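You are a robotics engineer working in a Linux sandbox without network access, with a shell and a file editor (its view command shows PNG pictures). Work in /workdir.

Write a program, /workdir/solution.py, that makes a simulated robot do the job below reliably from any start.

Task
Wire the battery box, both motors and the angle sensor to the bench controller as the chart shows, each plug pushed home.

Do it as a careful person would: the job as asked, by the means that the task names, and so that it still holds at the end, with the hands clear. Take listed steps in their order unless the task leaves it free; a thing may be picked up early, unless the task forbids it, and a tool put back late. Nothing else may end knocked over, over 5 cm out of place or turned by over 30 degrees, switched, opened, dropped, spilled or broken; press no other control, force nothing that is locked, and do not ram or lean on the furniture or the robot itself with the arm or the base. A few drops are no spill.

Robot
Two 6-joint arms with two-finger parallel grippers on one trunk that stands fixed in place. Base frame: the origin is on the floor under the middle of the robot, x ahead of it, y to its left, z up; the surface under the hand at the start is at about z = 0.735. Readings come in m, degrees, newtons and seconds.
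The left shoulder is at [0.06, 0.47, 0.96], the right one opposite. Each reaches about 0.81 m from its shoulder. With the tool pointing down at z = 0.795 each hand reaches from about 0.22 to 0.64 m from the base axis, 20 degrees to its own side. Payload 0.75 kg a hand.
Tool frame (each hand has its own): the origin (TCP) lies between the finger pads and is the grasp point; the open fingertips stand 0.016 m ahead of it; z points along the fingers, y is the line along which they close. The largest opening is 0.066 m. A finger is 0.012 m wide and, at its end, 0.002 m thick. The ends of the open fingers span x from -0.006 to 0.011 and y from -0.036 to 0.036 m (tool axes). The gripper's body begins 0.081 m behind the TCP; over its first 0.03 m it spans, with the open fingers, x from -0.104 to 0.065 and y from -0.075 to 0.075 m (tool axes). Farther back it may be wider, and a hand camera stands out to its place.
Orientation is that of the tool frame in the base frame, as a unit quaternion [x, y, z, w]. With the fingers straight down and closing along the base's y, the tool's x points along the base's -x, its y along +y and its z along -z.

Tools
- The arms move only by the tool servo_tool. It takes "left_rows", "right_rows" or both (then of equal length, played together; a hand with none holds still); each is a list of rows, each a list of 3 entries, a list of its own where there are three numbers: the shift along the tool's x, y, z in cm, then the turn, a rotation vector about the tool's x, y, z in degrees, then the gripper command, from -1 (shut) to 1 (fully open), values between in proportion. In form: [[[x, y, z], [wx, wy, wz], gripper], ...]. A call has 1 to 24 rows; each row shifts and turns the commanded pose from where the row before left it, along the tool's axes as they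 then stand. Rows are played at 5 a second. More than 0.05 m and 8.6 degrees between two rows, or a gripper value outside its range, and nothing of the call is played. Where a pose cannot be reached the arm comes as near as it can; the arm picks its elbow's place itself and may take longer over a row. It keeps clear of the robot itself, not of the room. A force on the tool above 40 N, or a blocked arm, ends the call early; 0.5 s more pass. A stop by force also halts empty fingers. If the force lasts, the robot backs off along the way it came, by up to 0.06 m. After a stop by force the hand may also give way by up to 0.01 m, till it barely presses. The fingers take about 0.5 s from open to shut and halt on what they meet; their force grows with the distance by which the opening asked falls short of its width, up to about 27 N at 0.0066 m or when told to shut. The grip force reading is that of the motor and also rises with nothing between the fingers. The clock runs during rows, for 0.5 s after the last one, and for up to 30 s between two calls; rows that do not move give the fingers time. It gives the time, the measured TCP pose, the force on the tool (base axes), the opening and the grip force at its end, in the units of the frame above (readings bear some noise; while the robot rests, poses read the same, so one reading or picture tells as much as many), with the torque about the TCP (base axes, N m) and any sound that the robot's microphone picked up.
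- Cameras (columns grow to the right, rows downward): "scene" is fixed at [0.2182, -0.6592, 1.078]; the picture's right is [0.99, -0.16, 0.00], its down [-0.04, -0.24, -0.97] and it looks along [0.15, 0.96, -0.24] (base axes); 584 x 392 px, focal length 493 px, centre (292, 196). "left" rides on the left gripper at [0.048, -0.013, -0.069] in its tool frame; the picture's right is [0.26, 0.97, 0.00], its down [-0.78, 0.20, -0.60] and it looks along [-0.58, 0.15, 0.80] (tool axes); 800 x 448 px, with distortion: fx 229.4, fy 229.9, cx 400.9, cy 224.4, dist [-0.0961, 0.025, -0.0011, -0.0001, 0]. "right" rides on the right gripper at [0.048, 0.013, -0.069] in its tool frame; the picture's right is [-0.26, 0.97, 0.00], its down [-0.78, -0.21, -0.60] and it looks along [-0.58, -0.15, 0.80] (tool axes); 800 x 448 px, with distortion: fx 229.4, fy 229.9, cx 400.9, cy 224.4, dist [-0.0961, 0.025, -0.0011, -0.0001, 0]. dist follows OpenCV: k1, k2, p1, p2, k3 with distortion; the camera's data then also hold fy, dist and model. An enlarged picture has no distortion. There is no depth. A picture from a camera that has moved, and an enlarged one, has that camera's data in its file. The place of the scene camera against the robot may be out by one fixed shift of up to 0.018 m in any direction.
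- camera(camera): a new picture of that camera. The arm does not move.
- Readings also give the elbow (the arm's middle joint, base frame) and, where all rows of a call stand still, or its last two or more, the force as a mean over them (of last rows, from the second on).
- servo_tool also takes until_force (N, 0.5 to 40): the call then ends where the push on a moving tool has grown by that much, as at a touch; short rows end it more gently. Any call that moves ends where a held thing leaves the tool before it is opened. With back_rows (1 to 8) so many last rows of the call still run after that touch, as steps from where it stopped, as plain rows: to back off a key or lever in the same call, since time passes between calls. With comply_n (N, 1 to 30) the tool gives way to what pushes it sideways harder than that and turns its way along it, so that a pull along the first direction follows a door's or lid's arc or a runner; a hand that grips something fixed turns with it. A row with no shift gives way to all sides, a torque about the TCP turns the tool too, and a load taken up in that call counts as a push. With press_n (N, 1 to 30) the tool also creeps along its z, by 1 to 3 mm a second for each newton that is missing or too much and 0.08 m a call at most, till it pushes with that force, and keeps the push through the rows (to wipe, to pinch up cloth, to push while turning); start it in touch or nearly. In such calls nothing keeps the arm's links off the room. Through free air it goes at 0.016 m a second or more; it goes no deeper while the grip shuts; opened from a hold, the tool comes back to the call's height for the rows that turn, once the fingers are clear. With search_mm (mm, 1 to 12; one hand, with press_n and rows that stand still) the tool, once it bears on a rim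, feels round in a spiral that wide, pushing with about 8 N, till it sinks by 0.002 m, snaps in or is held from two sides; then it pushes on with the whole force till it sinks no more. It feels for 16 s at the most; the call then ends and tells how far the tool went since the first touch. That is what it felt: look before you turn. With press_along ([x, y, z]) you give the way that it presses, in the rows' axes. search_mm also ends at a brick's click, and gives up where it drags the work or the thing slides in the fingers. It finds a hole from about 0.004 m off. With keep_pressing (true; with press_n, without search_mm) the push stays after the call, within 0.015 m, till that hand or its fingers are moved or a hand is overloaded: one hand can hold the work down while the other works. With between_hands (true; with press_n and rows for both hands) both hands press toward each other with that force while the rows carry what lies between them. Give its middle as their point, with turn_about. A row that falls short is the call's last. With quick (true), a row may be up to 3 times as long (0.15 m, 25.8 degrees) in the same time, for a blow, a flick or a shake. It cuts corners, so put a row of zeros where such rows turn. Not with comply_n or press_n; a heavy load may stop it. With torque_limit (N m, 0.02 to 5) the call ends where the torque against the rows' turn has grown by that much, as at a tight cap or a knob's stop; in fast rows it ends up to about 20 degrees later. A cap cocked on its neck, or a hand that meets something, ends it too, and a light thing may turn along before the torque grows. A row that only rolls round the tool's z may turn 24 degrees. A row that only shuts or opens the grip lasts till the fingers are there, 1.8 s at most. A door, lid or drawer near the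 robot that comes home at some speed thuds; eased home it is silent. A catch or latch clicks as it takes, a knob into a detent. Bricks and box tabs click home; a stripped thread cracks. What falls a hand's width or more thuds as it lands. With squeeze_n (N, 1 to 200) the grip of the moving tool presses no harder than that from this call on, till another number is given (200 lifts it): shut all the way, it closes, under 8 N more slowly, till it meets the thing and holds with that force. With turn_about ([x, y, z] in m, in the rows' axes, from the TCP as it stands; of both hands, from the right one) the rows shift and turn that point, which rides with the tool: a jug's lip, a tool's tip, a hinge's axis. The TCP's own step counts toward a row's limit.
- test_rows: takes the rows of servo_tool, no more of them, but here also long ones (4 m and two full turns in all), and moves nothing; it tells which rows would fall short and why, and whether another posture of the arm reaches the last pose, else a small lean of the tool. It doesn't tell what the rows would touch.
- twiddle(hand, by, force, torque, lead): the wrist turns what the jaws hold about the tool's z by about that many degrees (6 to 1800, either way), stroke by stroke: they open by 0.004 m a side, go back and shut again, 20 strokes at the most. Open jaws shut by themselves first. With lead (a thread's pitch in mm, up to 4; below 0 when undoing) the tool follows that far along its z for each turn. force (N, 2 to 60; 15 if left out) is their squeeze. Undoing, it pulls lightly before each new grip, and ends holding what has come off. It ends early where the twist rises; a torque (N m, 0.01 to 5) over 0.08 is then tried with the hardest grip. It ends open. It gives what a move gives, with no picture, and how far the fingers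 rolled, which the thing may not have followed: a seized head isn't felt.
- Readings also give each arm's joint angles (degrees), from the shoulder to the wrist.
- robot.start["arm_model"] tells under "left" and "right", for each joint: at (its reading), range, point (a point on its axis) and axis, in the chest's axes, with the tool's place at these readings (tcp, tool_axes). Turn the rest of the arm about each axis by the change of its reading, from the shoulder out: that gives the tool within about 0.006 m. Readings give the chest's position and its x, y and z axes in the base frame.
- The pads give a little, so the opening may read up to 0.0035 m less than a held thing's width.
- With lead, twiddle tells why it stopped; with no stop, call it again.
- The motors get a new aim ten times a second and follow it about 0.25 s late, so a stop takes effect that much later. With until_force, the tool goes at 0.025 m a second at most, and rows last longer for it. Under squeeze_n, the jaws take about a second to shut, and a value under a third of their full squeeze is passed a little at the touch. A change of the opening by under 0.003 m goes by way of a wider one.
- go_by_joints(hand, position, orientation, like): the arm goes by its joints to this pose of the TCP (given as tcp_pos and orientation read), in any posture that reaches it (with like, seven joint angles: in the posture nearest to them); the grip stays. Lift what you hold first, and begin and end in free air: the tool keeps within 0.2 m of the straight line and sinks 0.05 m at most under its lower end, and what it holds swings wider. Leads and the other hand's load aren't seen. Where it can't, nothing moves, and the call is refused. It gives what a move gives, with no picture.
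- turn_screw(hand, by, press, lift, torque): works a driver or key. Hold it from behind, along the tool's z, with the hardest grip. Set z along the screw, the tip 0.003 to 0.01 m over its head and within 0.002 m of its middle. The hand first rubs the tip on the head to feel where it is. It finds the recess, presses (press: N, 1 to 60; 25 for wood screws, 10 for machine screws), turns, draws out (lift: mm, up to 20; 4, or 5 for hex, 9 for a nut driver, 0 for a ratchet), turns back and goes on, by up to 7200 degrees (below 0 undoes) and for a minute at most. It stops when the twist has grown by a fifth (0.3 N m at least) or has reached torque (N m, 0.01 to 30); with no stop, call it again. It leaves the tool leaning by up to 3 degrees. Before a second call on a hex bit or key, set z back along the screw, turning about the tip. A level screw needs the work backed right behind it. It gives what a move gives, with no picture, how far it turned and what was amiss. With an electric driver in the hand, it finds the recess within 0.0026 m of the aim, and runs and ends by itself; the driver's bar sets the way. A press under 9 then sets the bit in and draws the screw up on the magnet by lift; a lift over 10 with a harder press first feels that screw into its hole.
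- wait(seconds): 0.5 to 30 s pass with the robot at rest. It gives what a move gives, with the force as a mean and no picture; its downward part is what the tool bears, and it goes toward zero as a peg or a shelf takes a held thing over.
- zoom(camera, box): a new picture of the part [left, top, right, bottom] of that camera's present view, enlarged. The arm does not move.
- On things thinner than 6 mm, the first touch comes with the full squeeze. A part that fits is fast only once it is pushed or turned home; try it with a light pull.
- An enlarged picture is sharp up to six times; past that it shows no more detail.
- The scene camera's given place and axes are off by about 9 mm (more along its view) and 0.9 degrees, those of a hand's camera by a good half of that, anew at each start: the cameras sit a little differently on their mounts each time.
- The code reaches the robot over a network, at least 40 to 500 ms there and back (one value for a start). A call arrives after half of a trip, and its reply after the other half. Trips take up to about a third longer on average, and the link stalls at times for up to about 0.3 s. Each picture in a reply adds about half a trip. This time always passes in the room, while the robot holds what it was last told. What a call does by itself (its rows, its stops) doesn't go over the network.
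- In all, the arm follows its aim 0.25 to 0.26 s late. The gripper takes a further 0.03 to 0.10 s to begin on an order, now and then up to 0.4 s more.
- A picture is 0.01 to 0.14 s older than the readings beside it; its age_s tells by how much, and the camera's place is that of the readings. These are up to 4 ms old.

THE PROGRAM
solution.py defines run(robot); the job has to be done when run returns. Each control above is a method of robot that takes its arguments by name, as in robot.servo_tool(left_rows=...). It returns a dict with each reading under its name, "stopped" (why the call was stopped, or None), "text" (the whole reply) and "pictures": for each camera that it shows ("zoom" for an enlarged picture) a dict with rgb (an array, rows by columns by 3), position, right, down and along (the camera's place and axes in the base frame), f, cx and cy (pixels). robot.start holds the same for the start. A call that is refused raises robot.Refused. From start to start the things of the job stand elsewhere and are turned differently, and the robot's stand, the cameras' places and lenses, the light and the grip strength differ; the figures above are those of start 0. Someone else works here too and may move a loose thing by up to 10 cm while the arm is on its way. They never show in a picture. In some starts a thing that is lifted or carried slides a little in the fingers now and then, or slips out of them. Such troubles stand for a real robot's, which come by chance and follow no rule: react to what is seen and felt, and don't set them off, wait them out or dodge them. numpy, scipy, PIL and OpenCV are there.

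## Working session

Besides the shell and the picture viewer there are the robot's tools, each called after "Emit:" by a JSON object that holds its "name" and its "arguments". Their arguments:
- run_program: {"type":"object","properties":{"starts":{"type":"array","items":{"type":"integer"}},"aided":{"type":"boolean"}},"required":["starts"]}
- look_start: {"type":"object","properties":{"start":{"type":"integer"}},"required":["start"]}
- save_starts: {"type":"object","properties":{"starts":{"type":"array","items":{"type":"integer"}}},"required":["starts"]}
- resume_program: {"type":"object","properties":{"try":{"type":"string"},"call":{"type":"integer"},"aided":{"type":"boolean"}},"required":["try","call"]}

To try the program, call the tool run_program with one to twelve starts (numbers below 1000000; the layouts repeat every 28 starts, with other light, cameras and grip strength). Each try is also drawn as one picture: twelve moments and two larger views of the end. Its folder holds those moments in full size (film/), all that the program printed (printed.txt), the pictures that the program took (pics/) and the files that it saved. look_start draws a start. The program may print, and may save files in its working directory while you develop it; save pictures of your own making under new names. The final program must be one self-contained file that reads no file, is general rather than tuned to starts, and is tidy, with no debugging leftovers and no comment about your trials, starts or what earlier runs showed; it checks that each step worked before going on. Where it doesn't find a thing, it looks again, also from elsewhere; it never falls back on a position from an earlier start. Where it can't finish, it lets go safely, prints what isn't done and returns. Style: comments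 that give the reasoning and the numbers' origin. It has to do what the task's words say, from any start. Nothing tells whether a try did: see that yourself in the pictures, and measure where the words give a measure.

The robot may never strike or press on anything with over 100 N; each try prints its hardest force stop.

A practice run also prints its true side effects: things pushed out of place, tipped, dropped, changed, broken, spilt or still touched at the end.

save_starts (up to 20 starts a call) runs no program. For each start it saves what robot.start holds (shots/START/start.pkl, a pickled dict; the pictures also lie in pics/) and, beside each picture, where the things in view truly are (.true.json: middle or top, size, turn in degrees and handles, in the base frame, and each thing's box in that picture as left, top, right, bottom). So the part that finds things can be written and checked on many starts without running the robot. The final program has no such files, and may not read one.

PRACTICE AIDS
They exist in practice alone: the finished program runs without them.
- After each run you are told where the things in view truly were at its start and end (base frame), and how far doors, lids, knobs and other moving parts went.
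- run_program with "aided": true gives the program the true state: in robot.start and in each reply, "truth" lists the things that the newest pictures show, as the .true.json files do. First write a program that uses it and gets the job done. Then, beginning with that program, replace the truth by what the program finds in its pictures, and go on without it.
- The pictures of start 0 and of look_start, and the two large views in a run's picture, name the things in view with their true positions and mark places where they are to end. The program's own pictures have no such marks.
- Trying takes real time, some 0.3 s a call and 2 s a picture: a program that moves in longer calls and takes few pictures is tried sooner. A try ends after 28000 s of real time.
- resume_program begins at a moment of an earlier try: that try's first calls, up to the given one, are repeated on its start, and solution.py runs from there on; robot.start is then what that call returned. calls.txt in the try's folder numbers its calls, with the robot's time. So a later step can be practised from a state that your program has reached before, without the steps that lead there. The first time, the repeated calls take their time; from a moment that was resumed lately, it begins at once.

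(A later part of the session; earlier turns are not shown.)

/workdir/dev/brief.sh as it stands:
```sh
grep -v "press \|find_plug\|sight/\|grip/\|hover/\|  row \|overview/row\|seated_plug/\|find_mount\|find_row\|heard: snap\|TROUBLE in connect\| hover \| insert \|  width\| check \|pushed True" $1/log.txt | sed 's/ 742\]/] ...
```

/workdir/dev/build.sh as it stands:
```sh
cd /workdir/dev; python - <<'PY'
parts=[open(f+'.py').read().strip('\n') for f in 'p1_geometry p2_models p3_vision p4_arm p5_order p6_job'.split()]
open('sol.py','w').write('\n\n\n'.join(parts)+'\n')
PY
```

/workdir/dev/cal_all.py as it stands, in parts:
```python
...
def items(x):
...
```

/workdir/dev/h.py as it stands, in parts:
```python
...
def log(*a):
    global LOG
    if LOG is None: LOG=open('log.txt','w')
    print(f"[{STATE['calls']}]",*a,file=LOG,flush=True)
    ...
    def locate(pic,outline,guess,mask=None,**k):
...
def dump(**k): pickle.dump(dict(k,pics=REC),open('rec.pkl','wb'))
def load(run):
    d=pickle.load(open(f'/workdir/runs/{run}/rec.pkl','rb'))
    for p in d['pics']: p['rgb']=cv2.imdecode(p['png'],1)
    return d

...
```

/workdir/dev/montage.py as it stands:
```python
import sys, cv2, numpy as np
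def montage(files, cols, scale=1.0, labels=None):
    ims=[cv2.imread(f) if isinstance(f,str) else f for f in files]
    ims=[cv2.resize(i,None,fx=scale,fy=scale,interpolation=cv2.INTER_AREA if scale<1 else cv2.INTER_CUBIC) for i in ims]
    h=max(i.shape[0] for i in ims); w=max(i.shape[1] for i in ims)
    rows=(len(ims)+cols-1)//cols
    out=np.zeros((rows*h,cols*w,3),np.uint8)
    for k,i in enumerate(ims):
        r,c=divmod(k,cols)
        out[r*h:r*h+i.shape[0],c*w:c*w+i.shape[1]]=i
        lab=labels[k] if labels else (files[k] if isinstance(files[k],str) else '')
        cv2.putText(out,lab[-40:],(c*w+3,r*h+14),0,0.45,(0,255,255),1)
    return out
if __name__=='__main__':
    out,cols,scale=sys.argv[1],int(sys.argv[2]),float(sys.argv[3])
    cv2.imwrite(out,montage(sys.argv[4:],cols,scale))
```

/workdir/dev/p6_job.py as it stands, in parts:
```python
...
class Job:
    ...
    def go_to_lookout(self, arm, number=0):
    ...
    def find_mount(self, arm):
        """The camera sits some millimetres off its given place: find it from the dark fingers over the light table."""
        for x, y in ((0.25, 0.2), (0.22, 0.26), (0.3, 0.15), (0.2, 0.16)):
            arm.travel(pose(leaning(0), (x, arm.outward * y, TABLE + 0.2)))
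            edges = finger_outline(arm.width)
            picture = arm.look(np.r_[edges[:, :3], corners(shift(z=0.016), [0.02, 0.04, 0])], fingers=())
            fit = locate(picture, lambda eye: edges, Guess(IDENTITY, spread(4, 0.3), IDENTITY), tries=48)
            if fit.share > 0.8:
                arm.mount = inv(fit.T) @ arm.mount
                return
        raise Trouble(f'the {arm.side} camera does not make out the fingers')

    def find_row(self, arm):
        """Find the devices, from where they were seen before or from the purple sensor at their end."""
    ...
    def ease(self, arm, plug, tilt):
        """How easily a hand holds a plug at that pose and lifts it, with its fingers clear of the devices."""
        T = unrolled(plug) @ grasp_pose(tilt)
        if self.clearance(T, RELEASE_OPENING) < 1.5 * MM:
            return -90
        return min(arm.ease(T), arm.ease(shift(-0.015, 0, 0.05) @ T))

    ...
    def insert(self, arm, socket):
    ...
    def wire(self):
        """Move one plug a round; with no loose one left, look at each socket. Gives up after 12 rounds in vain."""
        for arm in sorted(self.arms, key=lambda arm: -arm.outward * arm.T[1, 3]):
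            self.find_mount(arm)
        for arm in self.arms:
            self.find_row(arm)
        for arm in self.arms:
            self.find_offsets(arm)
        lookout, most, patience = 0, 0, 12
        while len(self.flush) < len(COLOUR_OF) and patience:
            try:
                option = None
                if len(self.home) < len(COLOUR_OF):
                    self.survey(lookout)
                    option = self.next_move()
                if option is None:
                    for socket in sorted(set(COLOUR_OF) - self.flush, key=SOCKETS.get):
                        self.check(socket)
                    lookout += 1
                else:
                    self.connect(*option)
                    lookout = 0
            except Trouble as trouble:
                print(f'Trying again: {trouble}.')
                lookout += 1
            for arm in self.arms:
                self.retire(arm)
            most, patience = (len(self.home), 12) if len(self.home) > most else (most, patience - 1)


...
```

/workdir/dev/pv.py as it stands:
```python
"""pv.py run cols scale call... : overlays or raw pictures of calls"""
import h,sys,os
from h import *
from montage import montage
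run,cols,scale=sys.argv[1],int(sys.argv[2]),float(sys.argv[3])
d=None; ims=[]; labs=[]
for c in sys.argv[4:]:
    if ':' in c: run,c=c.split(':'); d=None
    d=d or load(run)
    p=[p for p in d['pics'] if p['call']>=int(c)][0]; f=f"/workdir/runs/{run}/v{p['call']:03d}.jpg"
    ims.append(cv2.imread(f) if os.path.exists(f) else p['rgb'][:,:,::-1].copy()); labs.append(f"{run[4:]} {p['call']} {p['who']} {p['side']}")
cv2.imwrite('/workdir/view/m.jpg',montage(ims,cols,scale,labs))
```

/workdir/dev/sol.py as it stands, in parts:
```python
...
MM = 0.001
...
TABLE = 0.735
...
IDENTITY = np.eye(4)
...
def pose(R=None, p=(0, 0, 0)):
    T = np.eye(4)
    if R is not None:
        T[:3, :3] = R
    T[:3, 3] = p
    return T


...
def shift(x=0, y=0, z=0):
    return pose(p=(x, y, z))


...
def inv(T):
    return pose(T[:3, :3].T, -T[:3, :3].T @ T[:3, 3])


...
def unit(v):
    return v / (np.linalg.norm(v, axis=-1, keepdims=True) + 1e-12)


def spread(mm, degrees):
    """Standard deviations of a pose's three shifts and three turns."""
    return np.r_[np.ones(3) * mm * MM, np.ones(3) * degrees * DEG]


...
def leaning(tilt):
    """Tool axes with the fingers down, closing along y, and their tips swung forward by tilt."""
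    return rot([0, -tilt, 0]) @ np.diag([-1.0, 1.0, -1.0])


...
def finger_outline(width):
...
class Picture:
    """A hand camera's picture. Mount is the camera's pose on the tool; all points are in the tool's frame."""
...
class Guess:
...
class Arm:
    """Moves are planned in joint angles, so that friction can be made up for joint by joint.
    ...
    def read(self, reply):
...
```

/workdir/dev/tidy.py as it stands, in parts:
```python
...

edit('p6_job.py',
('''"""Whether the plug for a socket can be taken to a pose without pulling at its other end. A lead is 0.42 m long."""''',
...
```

View /workdir/view/m.jpg

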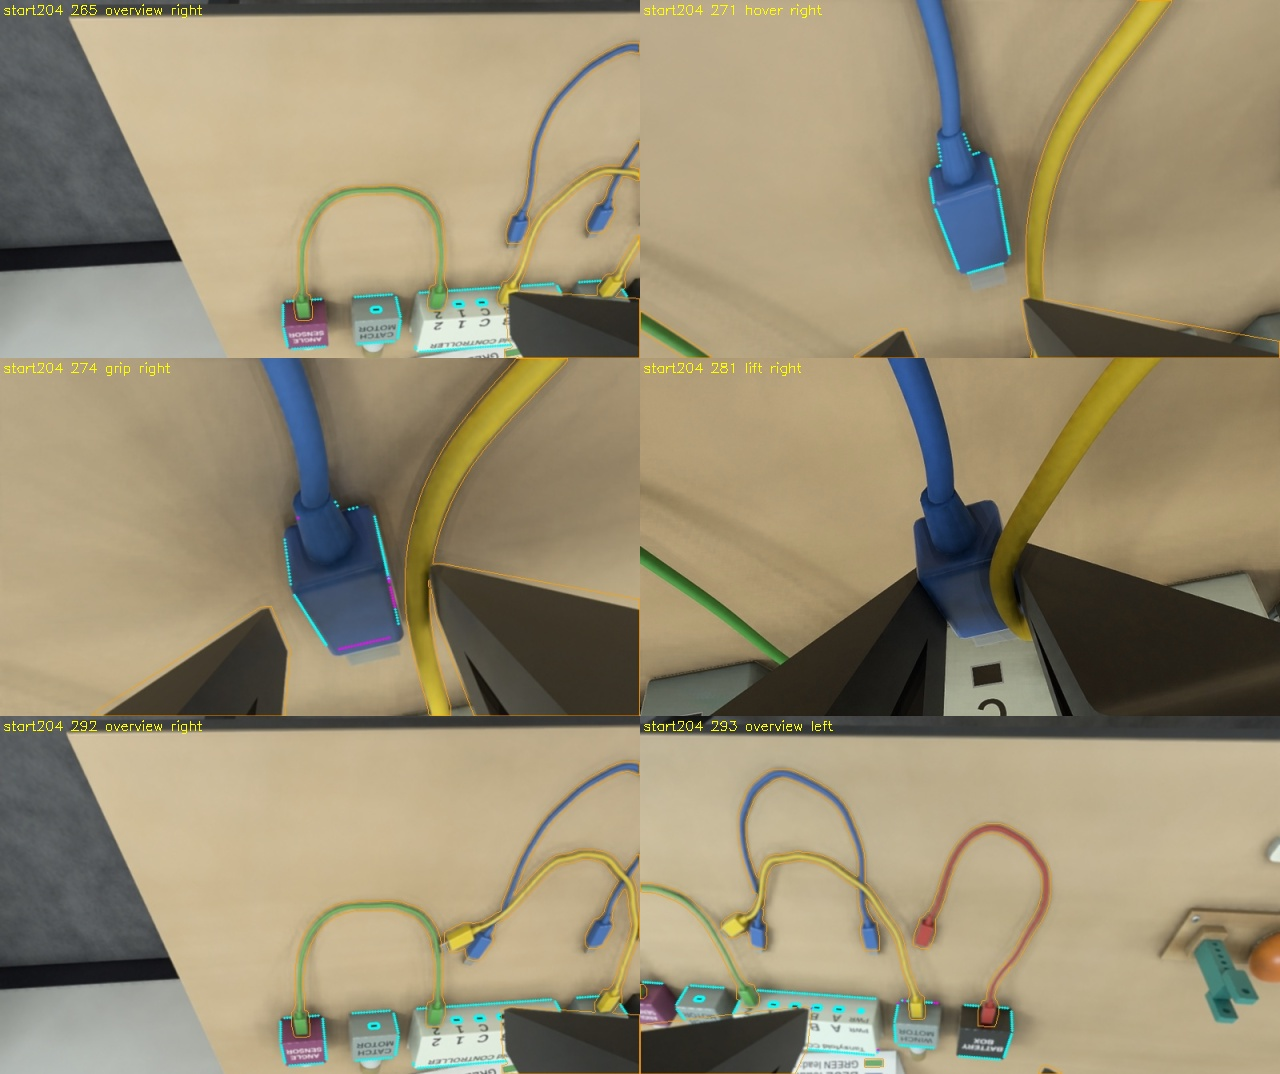

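Emit:
{"name": "run_program", "arguments": {"starts": [208,209,210,211,212,213,214,215,216,217,218,219]}}

```text
start 208: the program ran to its end; ended at 15 s after 10 calls; force stops 0; side effects: none; picture: runs/038_start208/film.png
truly, at the start (base frame, m): red lead middle [0.334, 0.389, 0.738]; red plug middle [0.447, 0.411, 0.742], turned -106.0 degrees; red plug middle [0.418, 0.311, 0.742], turned -106.0 degrees; yellow lead middle [0.374, -0.061, 0.738]; yellow plug middle [0.462, 0.015, 0.742], turned -76.0 degrees; yellow plug middle [0.488, -0.085, 0.742], turned -76.0 degrees; blue lead middle [0.36, 0.129, 0.738]; blue plug middle [0.474, 0.108, 0.742], turned -74.0 degrees; blue plug middle [0.446, 0.208, 0.742], turned -74.0 degrees; green lead middle [0.34, -0.182, 0.738]; green plug middle [0.412, -0.273, 0.742], turned -115.0 degrees; green plug middle [0.456, -0.179, 0.742], turned -115.0 degrees; fork post middle [0.404, 0.555, 0.8], turned -90.0 degrees; throwing ball middle [0.404, 0.627, 0.769], turned 90.0 degrees; wiring chart middle [0.783, 0.179, 0.868], turned -91.0 degrees; boom extension middle [0.317, 0.637, 0.744], turned -92.0 degrees
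truly, at the end (base frame, m): red lead middle [0.334, 0.389, 0.738]; red plug middle [0.447, 0.411, 0.742], turned -106.0 degrees; red plug middle [0.418, 0.311, 0.742], turned -106.0 degrees; yellow lead middle [0.374, -0.061, 0.738]; yellow plug middle [0.462, 0.015, 0.742], turned -76.0 degrees; yellow plug middle [0.488, -0.085, 0.742], turned -76.0 degrees; blue lead middle [0.36, 0.129, 0.738]; blue plug middle [0.474, 0.108, 0.742], turned -74.0 degrees; blue plug middle [0.446, 0.208, 0.742], turned -74.0 degrees; green lead middle [0.34, -0.182, 0.738]; green plug middle [0.412, -0.273, 0.742], turned -115.0 degrees; green plug middle [0.456, -0.179, 0.742], turned -115.0 degrees; fork post middle [0.404, 0.555, 0.8], turned -90.0 degrees
Giving up: the right camera does not make out the fingers.
Not done: the red plug for socket battery box is not in.
Not done: the red plug for socket PWR is not in.
Not done: the yellow plug for socket winch motor is not in.
Not done: the yellow plug for socket B is not in.
Not done: the blue plug for socket catch motor is not in.
Not done: the blue plug for socket A is not in.
Not done: the green plug for socket angle sensor is not in.
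Not done: the green plug for socket 2 is not in.

start 209: the program ran to its end; ended at 731 s after 441 calls; force stops 0; side effects: none; picture: runs/038_start209/film.png
truly, at the start (base frame, m): red lead middle [0.306, 0.373, 0.738]; red plug middle [0.409, 0.423, 0.742], turned -91.0 degrees; red plug middle [0.407, 0.319, 0.742], turned -91.0 degrees; yellow lead middle [0.295, -0.064, 0.739]; yellow plug middle [0.367, 0.028, 0.742], turned -65.0 degrees; yellow plug middle [0.41, -0.067, 0.742], turned -65.0 degrees; blue lead middle [0.315, 0.143, 0.738]; blue plug middle [0.426, 0.109, 0.742], turned -81.0 degrees; blue plug middle [0.409, 0.211, 0.742], turned -81.0 degrees; green lead middle [0.257, -0.122, 0.738]; green plug middle [0.322, -0.216, 0.742], turned -119.0 degrees; green plug middle [0.375, -0.127, 0.742], turned -116.0 degrees; fork post middle [0.354, 0.555, 0.8], turned -90.0 degrees; wiring chart middle [0.732, 0.148, 0.868], turned -97.0 degrees
truly, at the end (base frame, m): red lead middle [0.374, 0.242, 0.75]; red plug middle [0.469, 0.335, 0.765], turned -90.0 degrees; red plug middle [0.47, 0.15, 0.765], turned -91.0 degrees; yellow lead middle [0.371, 0.155, 0.749]; yellow plug middle [0.471, 0.235, 0.765], turned -89.0 degrees; yellow plug middle [0.471, 0.082, 0.765], turned -90.0 degrees; blue lead middle [0.38, 0.006, 0.749]; blue plug middle [0.471, -0.105, 0.765], turned -90.0 degrees; blue plug middle [0.471, 0.117, 0.765], turned -90.0 degrees; green lead middle [0.379, -0.102, 0.747]; green plug middle [0.471, -0.205, 0.765], turned -91.0 degrees; green plug middle [0.471, -0.02, 0.765], turned -90.0 degrees
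All eight plugs are home.

start 210: the program ran to its end; ended at 574 s after 387 calls; force stops 0; side effects: none; picture: runs/038_start210/film.png
truly, at the start (base frame, m): red lead middle [0.246, 0.19, 0.738]; red plug middle [0.336, 0.261, 0.742], turned -79.0 degrees; red plug middle [0.356, 0.159, 0.742], turned -79.0 degrees; yellow lead middle [0.304, 0.005, 0.738]; yellow plug middle [0.42, 0.015, 0.742], turned -111.0 degrees; yellow plug middle [0.382, -0.081, 0.742], turned -111.0 degrees; blue lead middle [0.319, 0.151, 0.739]; blue plug middle [0.428, 0.112, 0.742], turned -83.0 degrees; blue plug middle [0.415, 0.215, 0.742], turned -83.0 degrees; green lead middle [0.27, -0.173, 0.738]; green plug middle [0.362, -0.244, 0.742], turned -101.0 degrees; green plug middle [0.382, -0.142, 0.742], turned -101.0 degrees; fork post middle [0.354, 0.555, 0.8], turned -90.0 degrees; throwing ball middle [0.354, 0.627, 0.769], turned 90.0 degrees
truly, at the end (base frame, m): red lead middle [0.374, 0.242, 0.749]; red plug middle [0.47, 0.335, 0.765], turned -89.0 degrees; red plug middle [0.469, 0.15, 0.765], turned -90.0 degrees; yellow lead middle [0.371, 0.16, 0.75]; yellow plug middle [0.471, 0.235, 0.765], turned -90.0 degrees; yellow plug middle [0.471, 0.082, 0.766], turned -90.0 degrees; blue lead middle [0.38, 0.007, 0.75]; blue plug middle [0.471, -0.105, 0.765], turned -91.0 degrees; blue plug middle [0.471, 0.116, 0.765], turned -90.0 degrees; green lead middle [0.374, -0.112, 0.748]; green plug middle [0.471, -0.205, 0.765], turned -90.0 degrees; green plug middle [0.471, -0.02, 0.765], turned -91.0 degrees
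All eight plugs are home.

start 211: the program ran to its end; ended at 602 s after 399 calls; force stops 0; side effects: none; picture: runs/038_start211/film.png
truly, at the start (base frame, m): red lead middle [0.244, 0.322, 0.738]; red plug middle [0.349, 0.367, 0.742], turned -94.0 degrees; red plug middle [0.342, 0.263, 0.742], turned -94.0 degrees; yellow lead middle [0.32, 0.006, 0.738]; yellow plug middle [0.434, 0.027, 0.742], turned -106.0 degrees; yellow plug middle [0.405, -0.073, 0.742], turned -106.0 degrees; blue lead middle [0.269, 0.132, 0.738]; blue plug middle [0.385, 0.125, 0.742], turned -67.0 degrees; blue plug middle [0.344, 0.22, 0.742], turned -67.0 degrees; green lead middle [0.323, -0.281, 0.738]; green plug middle [0.44, -0.282, 0.742], turned -64.0 degrees; green plug middle [0.394, -0.189, 0.742], turned -64.0 degrees; fork post middle [0.354, 0.555, 0.8], turned -90.0 degrees; throwing ball middle [0.354, 0.627, 0.769], turned 90.0 degrees; boom extension middle [0.267, 0.637, 0.744], turned -92.0 degrees
truly, at the end (base frame, m): red lead middle [0.374, 0.242, 0.751]; red plug middle [0.47, 0.335, 0.765], turned -90.0 degrees; red plug middle [0.469, 0.15, 0.765], turned -91.0 degrees; yellow lead middle [0.371, 0.159, 0.749]; yellow plug middle [0.471, 0.235, 0.765], turned -90.0 degrees; yellow plug middle [0.471, 0.082, 0.766], turned -90.0 degrees; blue lead middle [0.379, 0.006, 0.75]; blue plug middle [0.471, -0.104, 0.765], turned -92.0 degrees; blue plug middle [0.471, 0.116, 0.765], turned -89.0 degrees; green lead middle [0.374, -0.113, 0.748]; green plug middle [0.471, -0.205, 0.765], turned -90.0 degrees; green plug middle [0.471, -0.02, 0.764], turned -89.0 degrees
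All eight plugs are home.

start 212: the program ran to its end; ended at 630 s after 407 calls; force stops 0; side effects: none; picture: runs/038_start212/film.png
truly, at the start (base frame, m): red lead middle [0.305, 0.287, 0.738]; red plug middle [0.41, 0.333, 0.742], turned -94.0 degrees; red plug middle [0.403, 0.229, 0.742], turned -94.0 degrees; yellow lead middle [0.306, -0.108, 0.739]; yellow plug middle [0.395, -0.034, 0.742], turned -77.0 degrees; yellow plug middle [0.419, -0.134, 0.742], turned -77.0 degrees; blue lead middle [0.257, 0.104, 0.738]; blue plug middle [0.364, 0.058, 0.742], turned -87.0 degrees; blue plug middle [0.358, 0.162, 0.742], turned -87.0 degrees; green lead middle [0.323, -0.114, 0.738]; green plug middle [0.405, -0.193, 0.742], turned -104.0 degrees; green plug middle [0.443, -0.083, 0.742], turned -100.0 degrees; fork post middle [0.354, 0.505, 0.8], turned -90.0 degrees; wiring chart middle [0.703, 0.023, 0.868], turned -91.0 degrees
truly, at the end (base frame, m): red lead middle [0.373, 0.192, 0.752]; red plug middle [0.469, 0.285, 0.766], turned -89.0 degrees; red plug middle [0.469, 0.1, 0.765], turned -91.0 degrees; yellow lead middle [0.371, 0.109, 0.749]; yellow plug middle [0.471, 0.185, 0.765], turned -90.0 degrees; yellow plug middle [0.471, 0.032, 0.766], turned -90.0 degrees; blue lead middle [0.378, -0.044, 0.752]; blue plug middle [0.471, -0.155, 0.765], turned -91.0 degrees; blue plug middle [0.471, 0.066, 0.766], turned -89.0 degrees; green lead middle [0.374, -0.165, 0.747]; green plug middle [0.471, -0.255, 0.765], turned -89.0 degrees; green plug middle [0.471, -0.07, 0.765], turned -90.0 degrees; fork post middle [0.354, 0.505, 0.8], turned -90.0 degrees
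All eight plugs are home.

start 213: the program ran to its end; ended at 654 s after 412 calls; force stops 0; side effects: none; picture: runs/038_start213/film.png
truly, at the start (base frame, m): red lead middle [0.295, 0.23, 0.738]; red plug middle [0.379, 0.308, 0.742], turned -74.0 degrees; red plug middle [0.408, 0.208, 0.742], turned -74.0 degrees; yellow lead middle [0.306, -0.144, 0.738]; yellow plug middle [0.376, -0.051, 0.742], turned -64.0 degrees; yellow plug middle [0.422, -0.145, 0.742], turned -64.0 degrees; blue lead middle [0.258, 0.034, 0.738]; blue plug middle [0.373, 0.023, 0.742], turned -69.0 degrees; blue plug middle [0.336, 0.12, 0.742], turned -69.0 degrees; green lead middle [0.296, -0.271, 0.738]; green plug middle [0.407, -0.306, 0.742], turned -81.0 degrees; green plug middle [0.39, -0.203, 0.742], turned -81.0 degrees
truly, at the end (base frame, m): red lead middle [0.374, 0.193, 0.749]; red plug middle [0.469, 0.285, 0.765], turned -90.0 degrees; red plug middle [0.469, 0.1, 0.766], turned -90.0 degrees; yellow lead middle [0.371, 0.11, 0.749]; yellow plug middle [0.471, 0.185, 0.765], turned -90.0 degrees; yellow plug middle [0.471, 0.032, 0.766], turned -90.0 degrees; blue lead middle [0.38, -0.044, 0.75]; blue plug middle [0.471, -0.155, 0.765], turned -91.0 degrees; blue plug middle [0.471, 0.066, 0.766], turned -90.0 degrees; green lead middle [0.374, -0.163, 0.749]; green plug middle [0.471, -0.255, 0.766], turned -89.0 degrees; green plug middle [0.471, -0.07, 0.765], turned -90.0 degrees; fork post middle [0.354, 0.505, 0.8], turned -90.0 degrees
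All eight plugs are home.

start 214: the program ran to its end; ended at 627 s after 444 calls; force stops 0; side effects: none; picture: runs/038_start214/film.png
truly, at the start (base frame, m): red lead middle [0.292, 0.242, 0.738]; red plug middle [0.349, 0.342, 0.742], turned -57.0 degrees; red plug middle [0.406, 0.255, 0.742], turned -57.0 degrees; yellow lead middle [0.265, 0.083, 0.738]; yellow plug middle [0.386, 0.085, 0.742], turned -110.0 degrees; yellow plug middle [0.337, 0.001, 0.742], turned -112.0 degrees; blue lead middle [0.268, 0.085, 0.739]; blue plug middle [0.386, 0.039, 0.742], turned -89.0 degrees; blue plug middle [0.356, 0.15, 0.742], turned -86.0 degrees; green lead middle [0.258, -0.242, 0.738]; green plug middle [0.353, -0.309, 0.742], turned -99.0 degrees; green plug middle [0.369, -0.206, 0.742], turned -99.0 degrees; wiring chart middle [0.725, -0.112, 0.868], turned -96.0 degrees; fork post middle [0.354, 0.505, 0.8], turned -90.0 degrees
truly, at the end (base frame, m): red lead middle [0.373, 0.194, 0.75]; red plug middle [0.47, 0.285, 0.765], turned -91.0 degrees; red plug middle [0.469, 0.101, 0.764], turned -91.0 degrees; yellow lead middle [0.371, 0.109, 0.749]; yellow plug middle [0.471, 0.185, 0.765], turned -90.0 degrees; yellow plug middle [0.471, 0.032, 0.765], turned -90.0 degrees; blue lead middle [0.379, -0.043, 0.75]; blue plug middle [0.471, -0.155, 0.765], turned -91.0 degrees; blue plug middle [0.471, 0.066, 0.765], turned -90.0 degrees; green lead middle [0.374, -0.163, 0.748]; green plug middle [0.472, -0.255, 0.765], turned -90.0 degrees; green plug middle [0.471, -0.07, 0.765], turned -90.0 degrees; fork post middle [0.354, 0.505, 0.8], turned -90.0 degrees
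All eight plugs are home.

start 215: the program ran to its end; ended at 662 s after 458 calls; force stops 0; side effects: none; picture: runs/038_start215/film.png
truly, at the start (base frame, m): red lead middle [0.383, 0.353, 0.738]; red plug middle [0.497, 0.362, 0.742], turned -112.0 degrees; red plug middle [0.458, 0.266, 0.742], turned -112.0 degrees; yellow lead middle [0.354, -0.047, 0.738]; yellow plug middle [0.458, 0.005, 0.742], turned -90.0 degrees; yellow plug middle [0.458, -0.099, 0.742], turned -90.0 degrees; blue lead middle [0.311, 0.109, 0.738]; blue plug middle [0.415, 0.059, 0.742], turned -89.0 degrees; blue plug middle [0.414, 0.163, 0.742], turned -89.0 degrees; green lead middle [0.286, -0.278, 0.738]; green plug middle [0.4, -0.302, 0.742], turned -75.0 degrees; green plug middle [0.373, -0.201, 0.742], turned -75.0 degrees; fork post middle [0.404, 0.505, 0.8], turned -90.0 degrees; wiring chart middle [0.782, -0.085, 0.868], turned -81.0 degrees
truly, at the end (base frame, m): red lead middle [0.424, 0.193, 0.75]; red plug middle [0.52, 0.285, 0.765], turned -91.0 degrees; red plug middle [0.519, 0.1, 0.765], turned -91.0 degrees; yellow lead middle [0.421, 0.109, 0.748]; yellow plug middle [0.521, 0.185, 0.765], turned -90.0 degrees; yellow plug middle [0.521, 0.032, 0.765], turned -90.0 degrees; blue lead middle [0.429, -0.045, 0.749]; blue plug middle [0.521, -0.155, 0.765], turned -91.0 degrees; blue plug middle [0.521, 0.066, 0.765], turned -89.0 degrees; green lead middle [0.424, -0.163, 0.748]; green plug middle [0.521, -0.255, 0.765], turned -90.0 degrees; green plug middle [0.521, -0.07, 0.765], turned -90.0 degrees; fork post middle [0.404, 0.505, 0.8], turned -90.0 degrees
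All eight plugs are home.

start 216: the program ran to its end; ended at 552 s after 371 calls; force stops 0; side effects: none; picture: runs/038_start216/film.png
truly, at the start (base frame, m): red lead middle [0.342, 0.21, 0.738]; red plug middle [0.406, 0.305, 0.742], turned -61.0 degrees; red plug middle [0.457, 0.215, 0.742], turned -61.0 degrees; yellow lead middle [0.347, 0.043, 0.738]; yellow plug middle [0.456, 0.085, 0.742], turned -95.0 degrees; yellow plug middle [0.445, -0.018, 0.742], turned -96.0 degrees; blue lead middle [0.328, 0.079, 0.739]; blue plug middle [0.432, 0.038, 0.742], turned -85.0 degrees; blue plug middle [0.431, 0.141, 0.742], turned -82.0 degrees; green lead middle [0.268, -0.191, 0.737]; green plug middle [0.339, -0.283, 0.742], turned -116.0 degrees; green plug middle [0.385, -0.189, 0.742], turned -116.0 degrees; fork post middle [0.404, 0.505, 0.8], turned -90.0 degrees
truly, at the end (base frame, m): red lead middle [0.424, 0.191, 0.751]; red plug middle [0.52, 0.285, 0.765], turned -90.0 degrees; red plug middle [0.519, 0.1, 0.765], turned -90.0 degrees; yellow lead middle [0.421, 0.11, 0.748]; yellow plug middle [0.521, 0.185, 0.765], turned -90.0 degrees; yellow plug middle [0.521, 0.032, 0.765], turned -89.0 degrees; blue lead middle [0.429, -0.044, 0.752]; blue plug middle [0.521, -0.155, 0.765], turned -90.0 degrees; blue plug middle [0.521, 0.066, 0.766], turned -91.0 degrees; green lead middle [0.424, -0.164, 0.748]; green plug middle [0.521, -0.255, 0.765], turned -90.0 degrees; green plug middle [0.521, -0.07, 0.765], turned -89.0 degrees; fork post middle [0.404, 0.505, 0.8], turned -90.0 degrees
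All eight plugs are home.

start 217: the program ran to its end; ended at 1029 s after 671 calls; force stops 0; side effects: none; picture: runs/038_start217/film.png
truly, at the start (base frame, m): red lead middle [0.383, 0.173, 0.738]; red plug middle [0.489, 0.217, 0.742], turned -95.0 degrees; red plug middle [0.481, 0.113, 0.742], turned -95.0 degrees; yellow lead middle [0.36, -0.164, 0.738]; yellow plug middle [0.462, -0.1, 0.742], turned -80.0 degrees; yellow plug middle [0.465, -0.203, 0.742], turned -83.0 degrees; blue lead middle [0.359, -0.131, 0.739]; blue plug middle [0.488, -0.149, 0.742], turned -79.0 degrees; blue plug middle [0.427, -0.055, 0.742], turned -76.0 degrees; green lead middle [0.279, -0.23, 0.739]; green plug middle [0.373, -0.298, 0.742], turned -98.0 degrees; green plug middle [0.389, -0.194, 0.742], turned -99.0 degrees; fork post middle [0.404, 0.405, 0.8], turned -90.0 degrees
truly, at the end (base frame, m): red lead middle [0.424, 0.093, 0.749]; red plug middle [0.52, 0.185, 0.765], turned -89.0 degrees; red plug middle [0.52, 0.0, 0.765], turned -89.0 degrees; yellow lead middle [0.42, 0.005, 0.75]; yellow plug middle [0.521, 0.085, 0.765], turned -90.0 degrees; yellow plug middle [0.521, -0.068, 0.765], turned -90.0 degrees; blue lead middle [0.432, -0.145, 0.75]; blue plug middle [0.521, -0.255, 0.765], turned -90.0 degrees; blue plug middle [0.521, -0.034, 0.765], turned -90.0 degrees; green lead middle [0.424, -0.264, 0.748]; green plug middle [0.521, -0.355, 0.765], turned -90.0 degrees; green plug middle [0.521, -0.17, 0.764], turned -89.0 degrees; fork post middle [0.404, 0.405, 0.8], turned -90.0 degrees
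Trying again: the green plug is not seen between the fingers.
Trying again: the right hand has come down on something.
Trying again: the right hand has come down on something.
Trying again: the right hand has come down on something.
All eight plugs are home.

start 218: the program ran to its end; ended at 667 s after 447 calls; force stops 0; side effects: none; picture: runs/038_start218/film.png
truly, at the start (base frame, m): red lead middle [0.312, 0.234, 0.738]; red plug middle [0.403, 0.304, 0.742], turned -79.0 degrees; red plug middle [0.422, 0.202, 0.742], turned -79.0 degrees; yellow lead middle [0.265, -0.175, 0.739]; yellow plug middle [0.313, -0.071, 0.742], turned -54.0 degrees; yellow plug middle [0.381, -0.151, 0.742], turned -50.0 degrees; blue lead middle [0.322, 0.084, 0.738]; blue plug middle [0.418, 0.019, 0.742], turned -98.0 degrees; blue plug middle [0.432, 0.122, 0.742], turned -98.0 degrees; green lead middle [0.245, -0.198, 0.738]; green plug middle [0.291, -0.299, 0.742], turned -130.0 degrees; green plug middle [0.362, -0.227, 0.742], turned -125.0 degrees; wiring chart middle [0.718, 0.03, 0.868], turned -100.0 degrees; fork post middle [0.354, 0.455, 0.8], turned -90.0 degrees
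truly, at the end (base frame, m): red lead middle [0.373, 0.143, 0.749]; red plug middle [0.469, 0.235, 0.766], turned -90.0 degrees; red plug middle [0.469, 0.05, 0.764], turned -91.0 degrees; yellow lead middle [0.371, 0.057, 0.75]; yellow plug middle [0.471, 0.135, 0.765], turned -90.0 degrees; yellow plug middle [0.471, -0.018, 0.765], turned -89.0 degrees; blue lead middle [0.38, -0.094, 0.749]; blue plug middle [0.471, -0.205, 0.765], turned -90.0 degrees; blue plug middle [0.471, 0.016, 0.765], turned -89.0 degrees; green lead middle [0.373, -0.213, 0.747]; green plug middle [0.471, -0.305, 0.765], turned -90.0 degrees; green plug middle [0.471, -0.12, 0.764], turned -89.0 degrees; fork post middle [0.354, 0.455, 0.8], turned -90.0 degrees
All eight plugs are home.

start 219: the program ran to its end; ended at 829 s after 440 calls; force stops 0; side effects: none; picture: runs/038_start219/film.png
truly, at the start (base frame, m): red lead middle [0.382, 0.174, 0.738]; red plug middle [0.483, 0.227, 0.742], turned -89.0 degrees; red plug middle [0.485, 0.123, 0.742], turned -89.0 degrees; yellow lead middle [0.305, -0.147, 0.738]; yellow plug middle [0.418, -0.12, 0.742], turned -103.0 degrees; yellow plug middle [0.394, -0.221, 0.742], turned -103.0 degrees; blue lead middle [0.332, 0.052, 0.738]; blue plug middle [0.426, -0.016, 0.742], turned -99.0 degrees; blue plug middle [0.443, 0.087, 0.742], turned -99.0 degrees; green lead middle [0.253, -0.297, 0.737]; green plug middle [0.339, -0.374, 0.742], turned -105.0 degrees; green plug middle [0.367, -0.274, 0.742], turned -105.0 degrees; fork post middle [0.404, 0.405, 0.8], turned -90.0 degrees
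truly, at the end (base frame, m): red lead middle [0.424, 0.092, 0.75]; red plug middle [0.52, 0.185, 0.765], turned -89.0 degrees; red plug middle [0.52, 0.0, 0.765], turned -89.0 degrees; yellow lead middle [0.421, 0.005, 0.749]; yellow plug middle [0.521, 0.085, 0.765], turned -90.0 degrees; yellow plug middle [0.521, -0.068, 0.765], turned -89.0 degrees; blue lead middle [0.43, -0.146, 0.75]; blue plug middle [0.521, -0.255, 0.765], turned -90.0 degrees; blue plug middle [0.521, -0.034, 0.765], turned -90.0 degrees; green lead middle [0.424, -0.263, 0.748]; green plug middle [0.521, -0.355, 0.765], turned -89.0 degrees; green plug middle [0.521, -0.17, 0.765], turned -90.0 degrees; fork post middle [0.404, 0.405, 0.8], turned -90.0 degrees
All eight plugs are home.
```

```bash
cd /workdir/dev; cat ../runs/038_start208/log.txt; python pv.py 038_start208 2 0.8 2 4 6 8 10; python summ.py '038_*'
```

```text
[2]   find_mount: 61/66 change [ 3.3 -3.3  4.6 -0.2  0.2  0.1]
[4]   find_mount: 29/67 change [-0.9 -0.7 -6.   0.1  0.1 -0.2]
[6]   find_mount: 34/65 change [ 1.7  7.  -8.8 -0.3  0.1  0.4]
[8]   find_mount: 40/66 change [ 0.8  7.7 -6.4 -0.5  0.   0.7]
[10]   find_mount: 49/62 change [  4.4   5.  -15.5   0.2   0.2  -0.4]
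[10] end 2.558108509
038_208  10
038_209  win cat>-25_ ang 2>-150_ B 2 cat_ cat A PWR bat |+ 441
038_210  cat_ cat A>-100_ bat PWR win A B 2 ang | 387
038_211  cat_ win>75_ cat A win B PWR bat 2 ang | 399
038_212  win_ cat A>-50_ win A B PWR bat ang 2 | 407
038_213  cat bat PWR A>-100_ win_ win A_ A B 2 ang | 412
038_214  2 ang A>175_ win cat_ cat B A PWR bat |++ 444
038_215  cat_ A>175_ win A cat B PWR bat 2 ang |++ 458
038_216  2 ang cat A>25_ win bat PWR A B | 371
038_217  bat PWR ang 2>-200? cat>-175_ A>-50_ win_ A win B? cat? cat? cat~!POP cat win_ win B 2 |++++ 671
038_218  ang 2 cat>-25_ A PWR bat win_ win B cat |++ 447
038_219  win_ win cat>-25_ 2 ang B cat PWR bat A |+ 440
rounds,tugs,relays,pops,troubles,repush,calls [119, 1, 25, 1, 4, 12, 4887]
```

View /workdir/view/m.jpg

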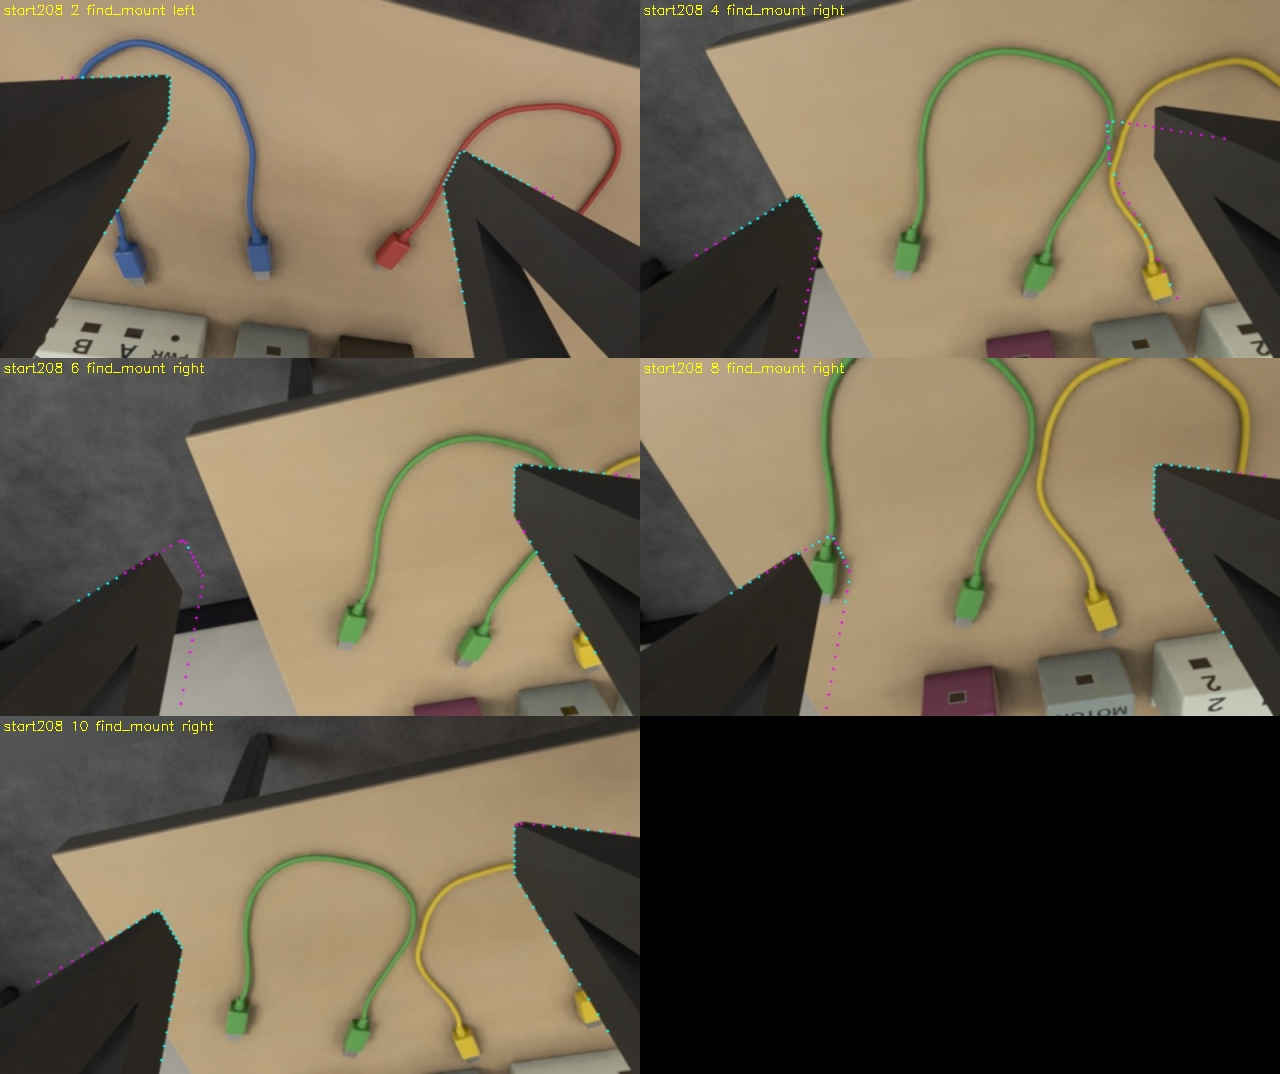

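```bash
cd /workdir/dev; cat > t33.py <<'E'
import h,sys,glob,pickle
from h import *
out={}
for f in sorted(glob.glob('../runs/03[1-9]_*/rec.pkl')):
    run=f.split('/')[2]
    d=pickle.load(open(f,'rb'))
    for p in d['pics']:
        if p['who']=='find_mount':
            p.pop('truth',None); p['run']=run; out[(run.split('start')[1],p['call'])]=p
pickle.dump(list(out.values()),open('mounts.pkl','wb')); print(len(out))
E
python t33.py; cat > t34.py <<'E'
import h,sys,glob,pickle,time
from h import *
P=pickle.load(open('mounts.pkl','rb'))
part=int(sys.argv[1]); rng=np.random.default_rng(part)
variants={'now':(4,48),'6/120':(6,120),'8/120':(8,120),'8/240':(8,240)}
res={k:[] for k in variants}; cpu={k:0 for k in variants}
for i,p in enumerate(P):
    if i%4!=part: continue
    _,_,_,T,n,of=p['fits'][0]
    if n/of<0.8: continue
    p['rgb']=cv2.imdecode(p['png'],1); true=inv(T)@p['mount']; edges=finger_outline(p['width'])
    for size in (8,14,20):
        e=unit(rng.normal(size=3))*size*MM
        m=shift(*e)@inv(pose(p=T[:3,3]))@p['mount'] if False else p['mount'].copy()
        m[:3,3]=true[:3,3]+e
        pic=Picture(p,m)
        for k,(s,tries) in variants.items():
            t=time.process_time()
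            fit=locate(pic,lambda eye:edges,Guess(IDENTITY,spread(s,0.3),IDENTITY),tries=tries)
            cpu[k]+=time.process_time()-t
            res[k].append((size,fit.share,np.linalg.norm((inv(fit.T)@m)[:3,3]-true[:3,3])/MM))
for k,v in res.items():
    v=np.array(v); right=v[:,2]<3
    print(k,'cpu %.2f'%(cpu[k]/len(v)),[f"{size}: {(right&(v[:,1]>0.8))[v[:,0]==size].sum()}/{(v[:,0]==size).sum()}" for size in (8,14,20)],'right shares',np.percentile(v[right,1],[0,5,50])*100,'wrong shares',np.sort(v[~right,1])[-4:]*100,'err',np.percentile(v[right,2],[50,95]))
E
time (OMP_NUM_THREADS=1 python t34.py 0 & OMP_NUM_THREADS=1 python t34.py 1; wait)
```

```text
177
now cpu 0.24 ['8: 43/43', '14: 41/43', '20: 23/43'] right shares [83.3 83.8 91.2] wrong shares [50.8 54.4 57.4 72.1] err [0.  0.1]
6/120 cpu 0.48 ['8: 43/43', '14: 43/43', '20: 42/43'] right shares [83.8 83.8 91.2] wrong shares [50.] err [0.  0.1]
8/120 cpu 0.49 ['8: 43/43', '14: 43/43', '20: 43/43'] right shares [83.8 83.8 91.2] wrong shares [] err [0.  0.1]
8/240 cpu 0.90 ['8: 43/43', '14: 43/43', '20: 43/43'] right shares [83.8 85.3 92.3] wrong shares [] err [0.  0.1]
now cpu 0.23 ['8: 44/44', '14: 44/44', '20: 21/44'] right shares [83.1 84.8 92.6] wrong shares [54.5 61.8 63.6 66.2] err [0.  0.1]
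6/120 cpu 0.47 ['8: 44/44', '14: 44/44', '20: 41/44'] right shares [83.3 85.  92.6] wrong shares [50.  52.9 58.2] err [0.  0.1]
8/120 cpu 0.48 ['8: 44/44', '14: 44/44', '20: 44/44'] right shares [83.1 85.8 92.6] wrong shares [] err [0.  0.1]
8/240 cpu 0.89 ['8: 44/44', '14: 44/44', '20: 44/44'] right shares [83.3 86.4 93.9] wrong shares [] err [0.  0.1]
real	4m38.864s
user	9m8.675s
sys	0m0.646s
```

```bash
cd /workdir/dev; python - <<'E'
s=open('p6_job.py').read()
s=s.replace('''        """The camera sits some millimetres off its given place: find it from the dark fingers over the light table."""
        for x, y in ((0.25, 0.2), (0.22, 0.26), (0.3, 0.15), (0.2, 0.16)):''','''        """The camera sits up to 20 mm off its given place: find it from the dark fingers over the light table."""
        for x, y in ((0.26, 0.18), (0.3, 0.13), (0.2, 0.15), (0.26, 0.1), (0.22, 0.26)):''')
s=s.replace('''Guess(IDENTITY, spread(4, 0.3), IDENTITY), tries=48)
            if fit.share > 0.8:''','''Guess(IDENTITY, spread(8, 0.3), IDENTITY), tries=120)
            if fit.share > 0.75:''')
s=s.replace('''        for arm in sorted(self.arms, key=lambda arm: -arm.outward * arm.T[1, 3]):
            self.find_mount(arm)
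        for arm in self.arms:
            self.find_row(arm)
''','''        for arm in sorted(self.arms, key=lambda arm: -arm.outward * arm.T[1, 3]):
            self.go_to_lookout(arm)
        for arm in self.arms:
            self.find_mount(arm)
            self.find_row(arm)
''')
open('p6_job.py','w').write(s)
E
sh build.sh; python - <<'E'
import glob,re,numpy as np,pickle,sys
sys.path.insert(0,'.')
from h import *
class R: start=pickle.load(open(sorted(glob.glob('../shots/*/start.pkl'))[0],'rb'))
for a in (Arm(R,'right'),Arm(R,'left')): print([round(a.ease(pose(leaning(0),(x,a.outward*y,TABLE+0.2)))) for x,y in ((0.26, 0.18), (0.3, 0.13), (0.2, 0.15), (0.26, 0.1), (0.22, 0.26))])
W={}
for f in glob.glob('../runs/0[23]*/log.txt'):
    st=f.split('/')[2].split('start')[1]
    for m in re.finditer(r'  width (0\.\d+)',open(f).read()): W.setdefault(st,[]).append(float(m.group(1))*1000)
med=sorted((np.median(v),min(v),max(v),k) for k,v in W.items()); print(len(med),[tuple(np.round(m[:3],1).tolist())+(m[3],) for m in med[:4]+med[-4:]])
E
sh brief.sh ../runs/038_start217 150 | sed -n 6,60p
```

```text
[54, 50, 14, 49, 34]
[54, 50, 14, 49, 34]
105 [(14.7, 14.5, 15.1, '65'), (14.7, 14.5, 15.2, '114'), (14.7, 14.6, 15.0, '140'), (14.8, 14.4, 14.9, '61'), (15.1, 14.9, 15.4, '116'), (15.1, 14.9, 15.5, '57'), (15.2, 14.9, 15.6, '63'), (15.2, 14.9, 15.4, '189')]
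[67] connect [484 111 739]@8 PWR None
[108] survey -> yellow[[ 468 -204  741]@7, [ 464 -101  741]@11] blue[[ 490 -149  741]@11, [430 -55 740]@15] green[[ 377 -300  740]@-8, [ 392 -194  741
[108] connect [ 377 -300  740]@-8 angle sensor None
[146] survey -> yellow[[ 467 -205 ]@7, [ 464 -102  741]@11] blue[[ 489 -152  741]@11, [429 -57 740]@15] green[[ 392 -196  741]@-8] y<b y<g cpu 54
[146] connect [ 392 -196  741]@-8 2 -0.200
[146]   place [ 387 -276 ]@30
[151] TROUBLE in grip the green plug is not seen between the fingers
[166] survey -> yellow[[ 467 -205  741]@7, [ 464 -102  740]@10] blue[[ 488 -151  741]@11, [430 -56 738]@14] green[[ 400 -196  740]@45] y<b y<g cpu 61
[166] connect [ 488 -151  741]@11 catch motor -0.175
[166]   place [ 462 -251 ]@-30
[179] lay_down right [ 462 -251 ]@-30
[193] survey -> yellow[[ 467 -206 ]@7, [ 465 -102  740]@10] blue[[ 463 -252  740]@-26, [430 -57 740]@19] green[[ 401 -197  739]@46] y<b g<b cpu 67
[193] connect [430 -57 740]@19 A -0.050
[193]   place [ 462 -137 ]@30
[207] lay_down right [ 462 -137 ]@30
[221] survey -> yellow[[ 466 -205  743]@7, [ 464 -102  741]@11] blue[[ 461 -255  740]@4, [ 459 -140  741]@13] green[[ 400 -196  740]@46] y<b g<b y<g c
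[221] connect [ 464 -102  741]@11 winch motor None
[221]   place [337 -22]@30
[233] lay_down right [337 -22]@30
[247] survey -> yellow[[ 467 -205  741]@6, [335 -19 741]@58] blue[[ 461 -255  739]@4, [ 459 -140  740]@12] green[[ 400 -196  740]@46] y<b g<b y<g cpu 
[247] connect [ 459 -140  740]@12 A None
[285] survey -> yellow[[ 469 -201  743]@5, [337 -15 741]@58] blue[[ 466 -245  740]@-25] green[[ 404 -186  741]@49] y<g g<b cpu 94
[285] connect [337 -15 741]@58 winch motor None
[321] survey -> yellow[[ 456 -188 ]@-47] blue[[ 453 -211  741]@-67] green[[ 417 -119  740]@61] b<y g<b r<y cpu 101
[321] connect [ 456 -188 ]@-47 B None
[329] TROUBLE in grip the right hand has come down on something
[342] survey -> yellow[[ 456 -187 ]@-48] blue[[ 451 -212  741]@-67] green[[ 416 -119  739]@63] y<b b<y g<b y<g r<y cpu 105
[342] connect [ 451 -212  741]@-67 catch motor None
[349] TROUBLE in grip the right hand has come down on something
[362] survey -> yellow[[ 458 -183  740]@-50] blue[[ 452 -210 ]@-72] green[[ 420 -111  740]@62] b<y g<b r<y cpu 109
[362] connect [ 452 -210 ]@-72 catch motor None
[370] TROUBLE in grip the right hand has come down on something
[383] survey -> yellow[[ 457 -184  740]@-51] blue[[ 450 -211  740]@-70] green[[ 417 -112  739]@64] b<y y<b r<y g<b cpu 112
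[383] connect [ 450 -211  740]@-70 catch motor None
[383] tug [ 450 -211  740]@-70 catch motor
[383]   path [[ 443 -192 ]@-70, [ 440 -173 ]@-75, [ 432 -155 ]@-62, [ 419 -139 ]@-47, [ 406 -124 ]@-53, [ 395 -107 ]@-56]
[383]   place [ 413 -291 ]@-30
[389]   cable held 0.0031
[391]    ! None ['heard: pop']
[401] survey -> yellow[[ 397 -271 ]@-31, [481  21 737]@24] blue[[ 379 -291  741]@-72] green[[ 357 -205  740]@65] y<g g<b y<b r<y cpu 117
[401] connect [ 379 -291  741]@-72 catch motor None
[439] survey -> yellow[[ 403 -267  741]@-30, [480  21 737]@23] green[[ 359 -203  740]@67] y<g r<y cpu 123
[439] connect [480  21 737]@23 winch motor None
[439]   place [463  61]@30
[454] lay_down right [463  61]@30
[468] survey -> yellow[[ 405 -263  740]@-39, [465  56 738]@29] green[[ 366 -194  740]@67] y<g r<y cpu 128
[468] connect [465  56 738]@29 winch motor None
[504] survey -> yellow[[ 404 -221  740]@-47] green[[ 381 -155  740]@61] y<g r<y cpu 133
[504] connect [ 404 -221  740]@-47 B None
[537] survey -> green[[439 -45 746]@80] r<y b<g y<g cpu 140
[537] connect [439 -45 746]@80 2 None
[572]   seated angle sensor [-1.2  0.3  0.   1.7  1.6 -0.5]
[592]   seated angle sensor [-1.   0.  -0.1  2.   2.1 -0.2]
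[594]   seated catch motor [-0.6 -0.1 -0.2  1.5  4.4  0.1]
[596]   seated 2 [ 0.8  0.3 -0.1  0.3 -0.6  1.2]
```

Emit:
{"name": "save_starts", "arguments": {"starts": [1000,1001,1002,1003,1004,1005,1006,1007,1008,1009,1010,1011,1012,1013,1014,1015,1016,1017,1018,1019]}}

```text
shots/1000: start.pkl, pics/000_scene.true.json, pics/000_right.true.json, pics/000_left.true.json
shots/1001: start.pkl, pics/000_scene.true.json, pics/000_right.true.json, pics/000_left.true.json
shots/1002: start.pkl, pics/000_scene.true.json, pics/000_right.true.json, pics/000_left.true.json
shots/1003: start.pkl, pics/000_scene.true.json, pics/000_right.true.json, pics/000_left.true.json
shots/1004: start.pkl, pics/000_scene.true.json, pics/000_right.true.json, pics/000_left.true.json
shots/1005: start.pkl, pics/000_scene.true.json, pics/000_right.true.json, pics/000_left.true.json
shots/1006: start.pkl, pics/000_scene.true.json, pics/000_right.true.json, pics/000_left.true.json
shots/1007: start.pkl, pics/000_scene.true.json, pics/000_right.true.json, pics/000_left.true.json
shots/1008: start.pkl, pics/000_scene.true.json, pics/000_right.true.json, pics/000_left.true.json
shots/1009: start.pkl, pics/000_scene.true.json, pics/000_right.true.json, pics/000_left.true.json
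shots/1010: start.pkl, pics/000_scene.true.json, pics/000_right.true.json, pics/000_left.true.json
shots/1011: start.pkl, pics/000_scene.true.json, pics/000_right.true.json, pics/000_left.true.json
shots/1012: start.pkl, pics/000_scene.true.json, pics/000_right.true.json, pics/000_left.true.json
shots/1013: start.pkl, pics/000_scene.true.json, pics/000_right.true.json, pics/000_left.true.json
shots/1014: start.pkl, pics/000_scene.true.json, pics/000_right.true.json, pics/000_left.true.json
shots/1015: start.pkl, pics/000_scene.true.json, pics/000_right.true.json, pics/000_left.true.json
shots/1016: start.pkl, pics/000_scene.true.json, pics/000_right.true.json, pics/000_left.true.json
shots/1017: start.pkl, pics/000_scene.true.json, pics/000_right.true.json, pics/000_left.true.json
shots/1018: start.pkl, pics/000_scene.true.json, pics/000_right.true.json, pics/000_left.true.json
shots/1019: start.pkl, pics/000_scene.true.json, pics/000_right.true.json, pics/000_left.true.json
```

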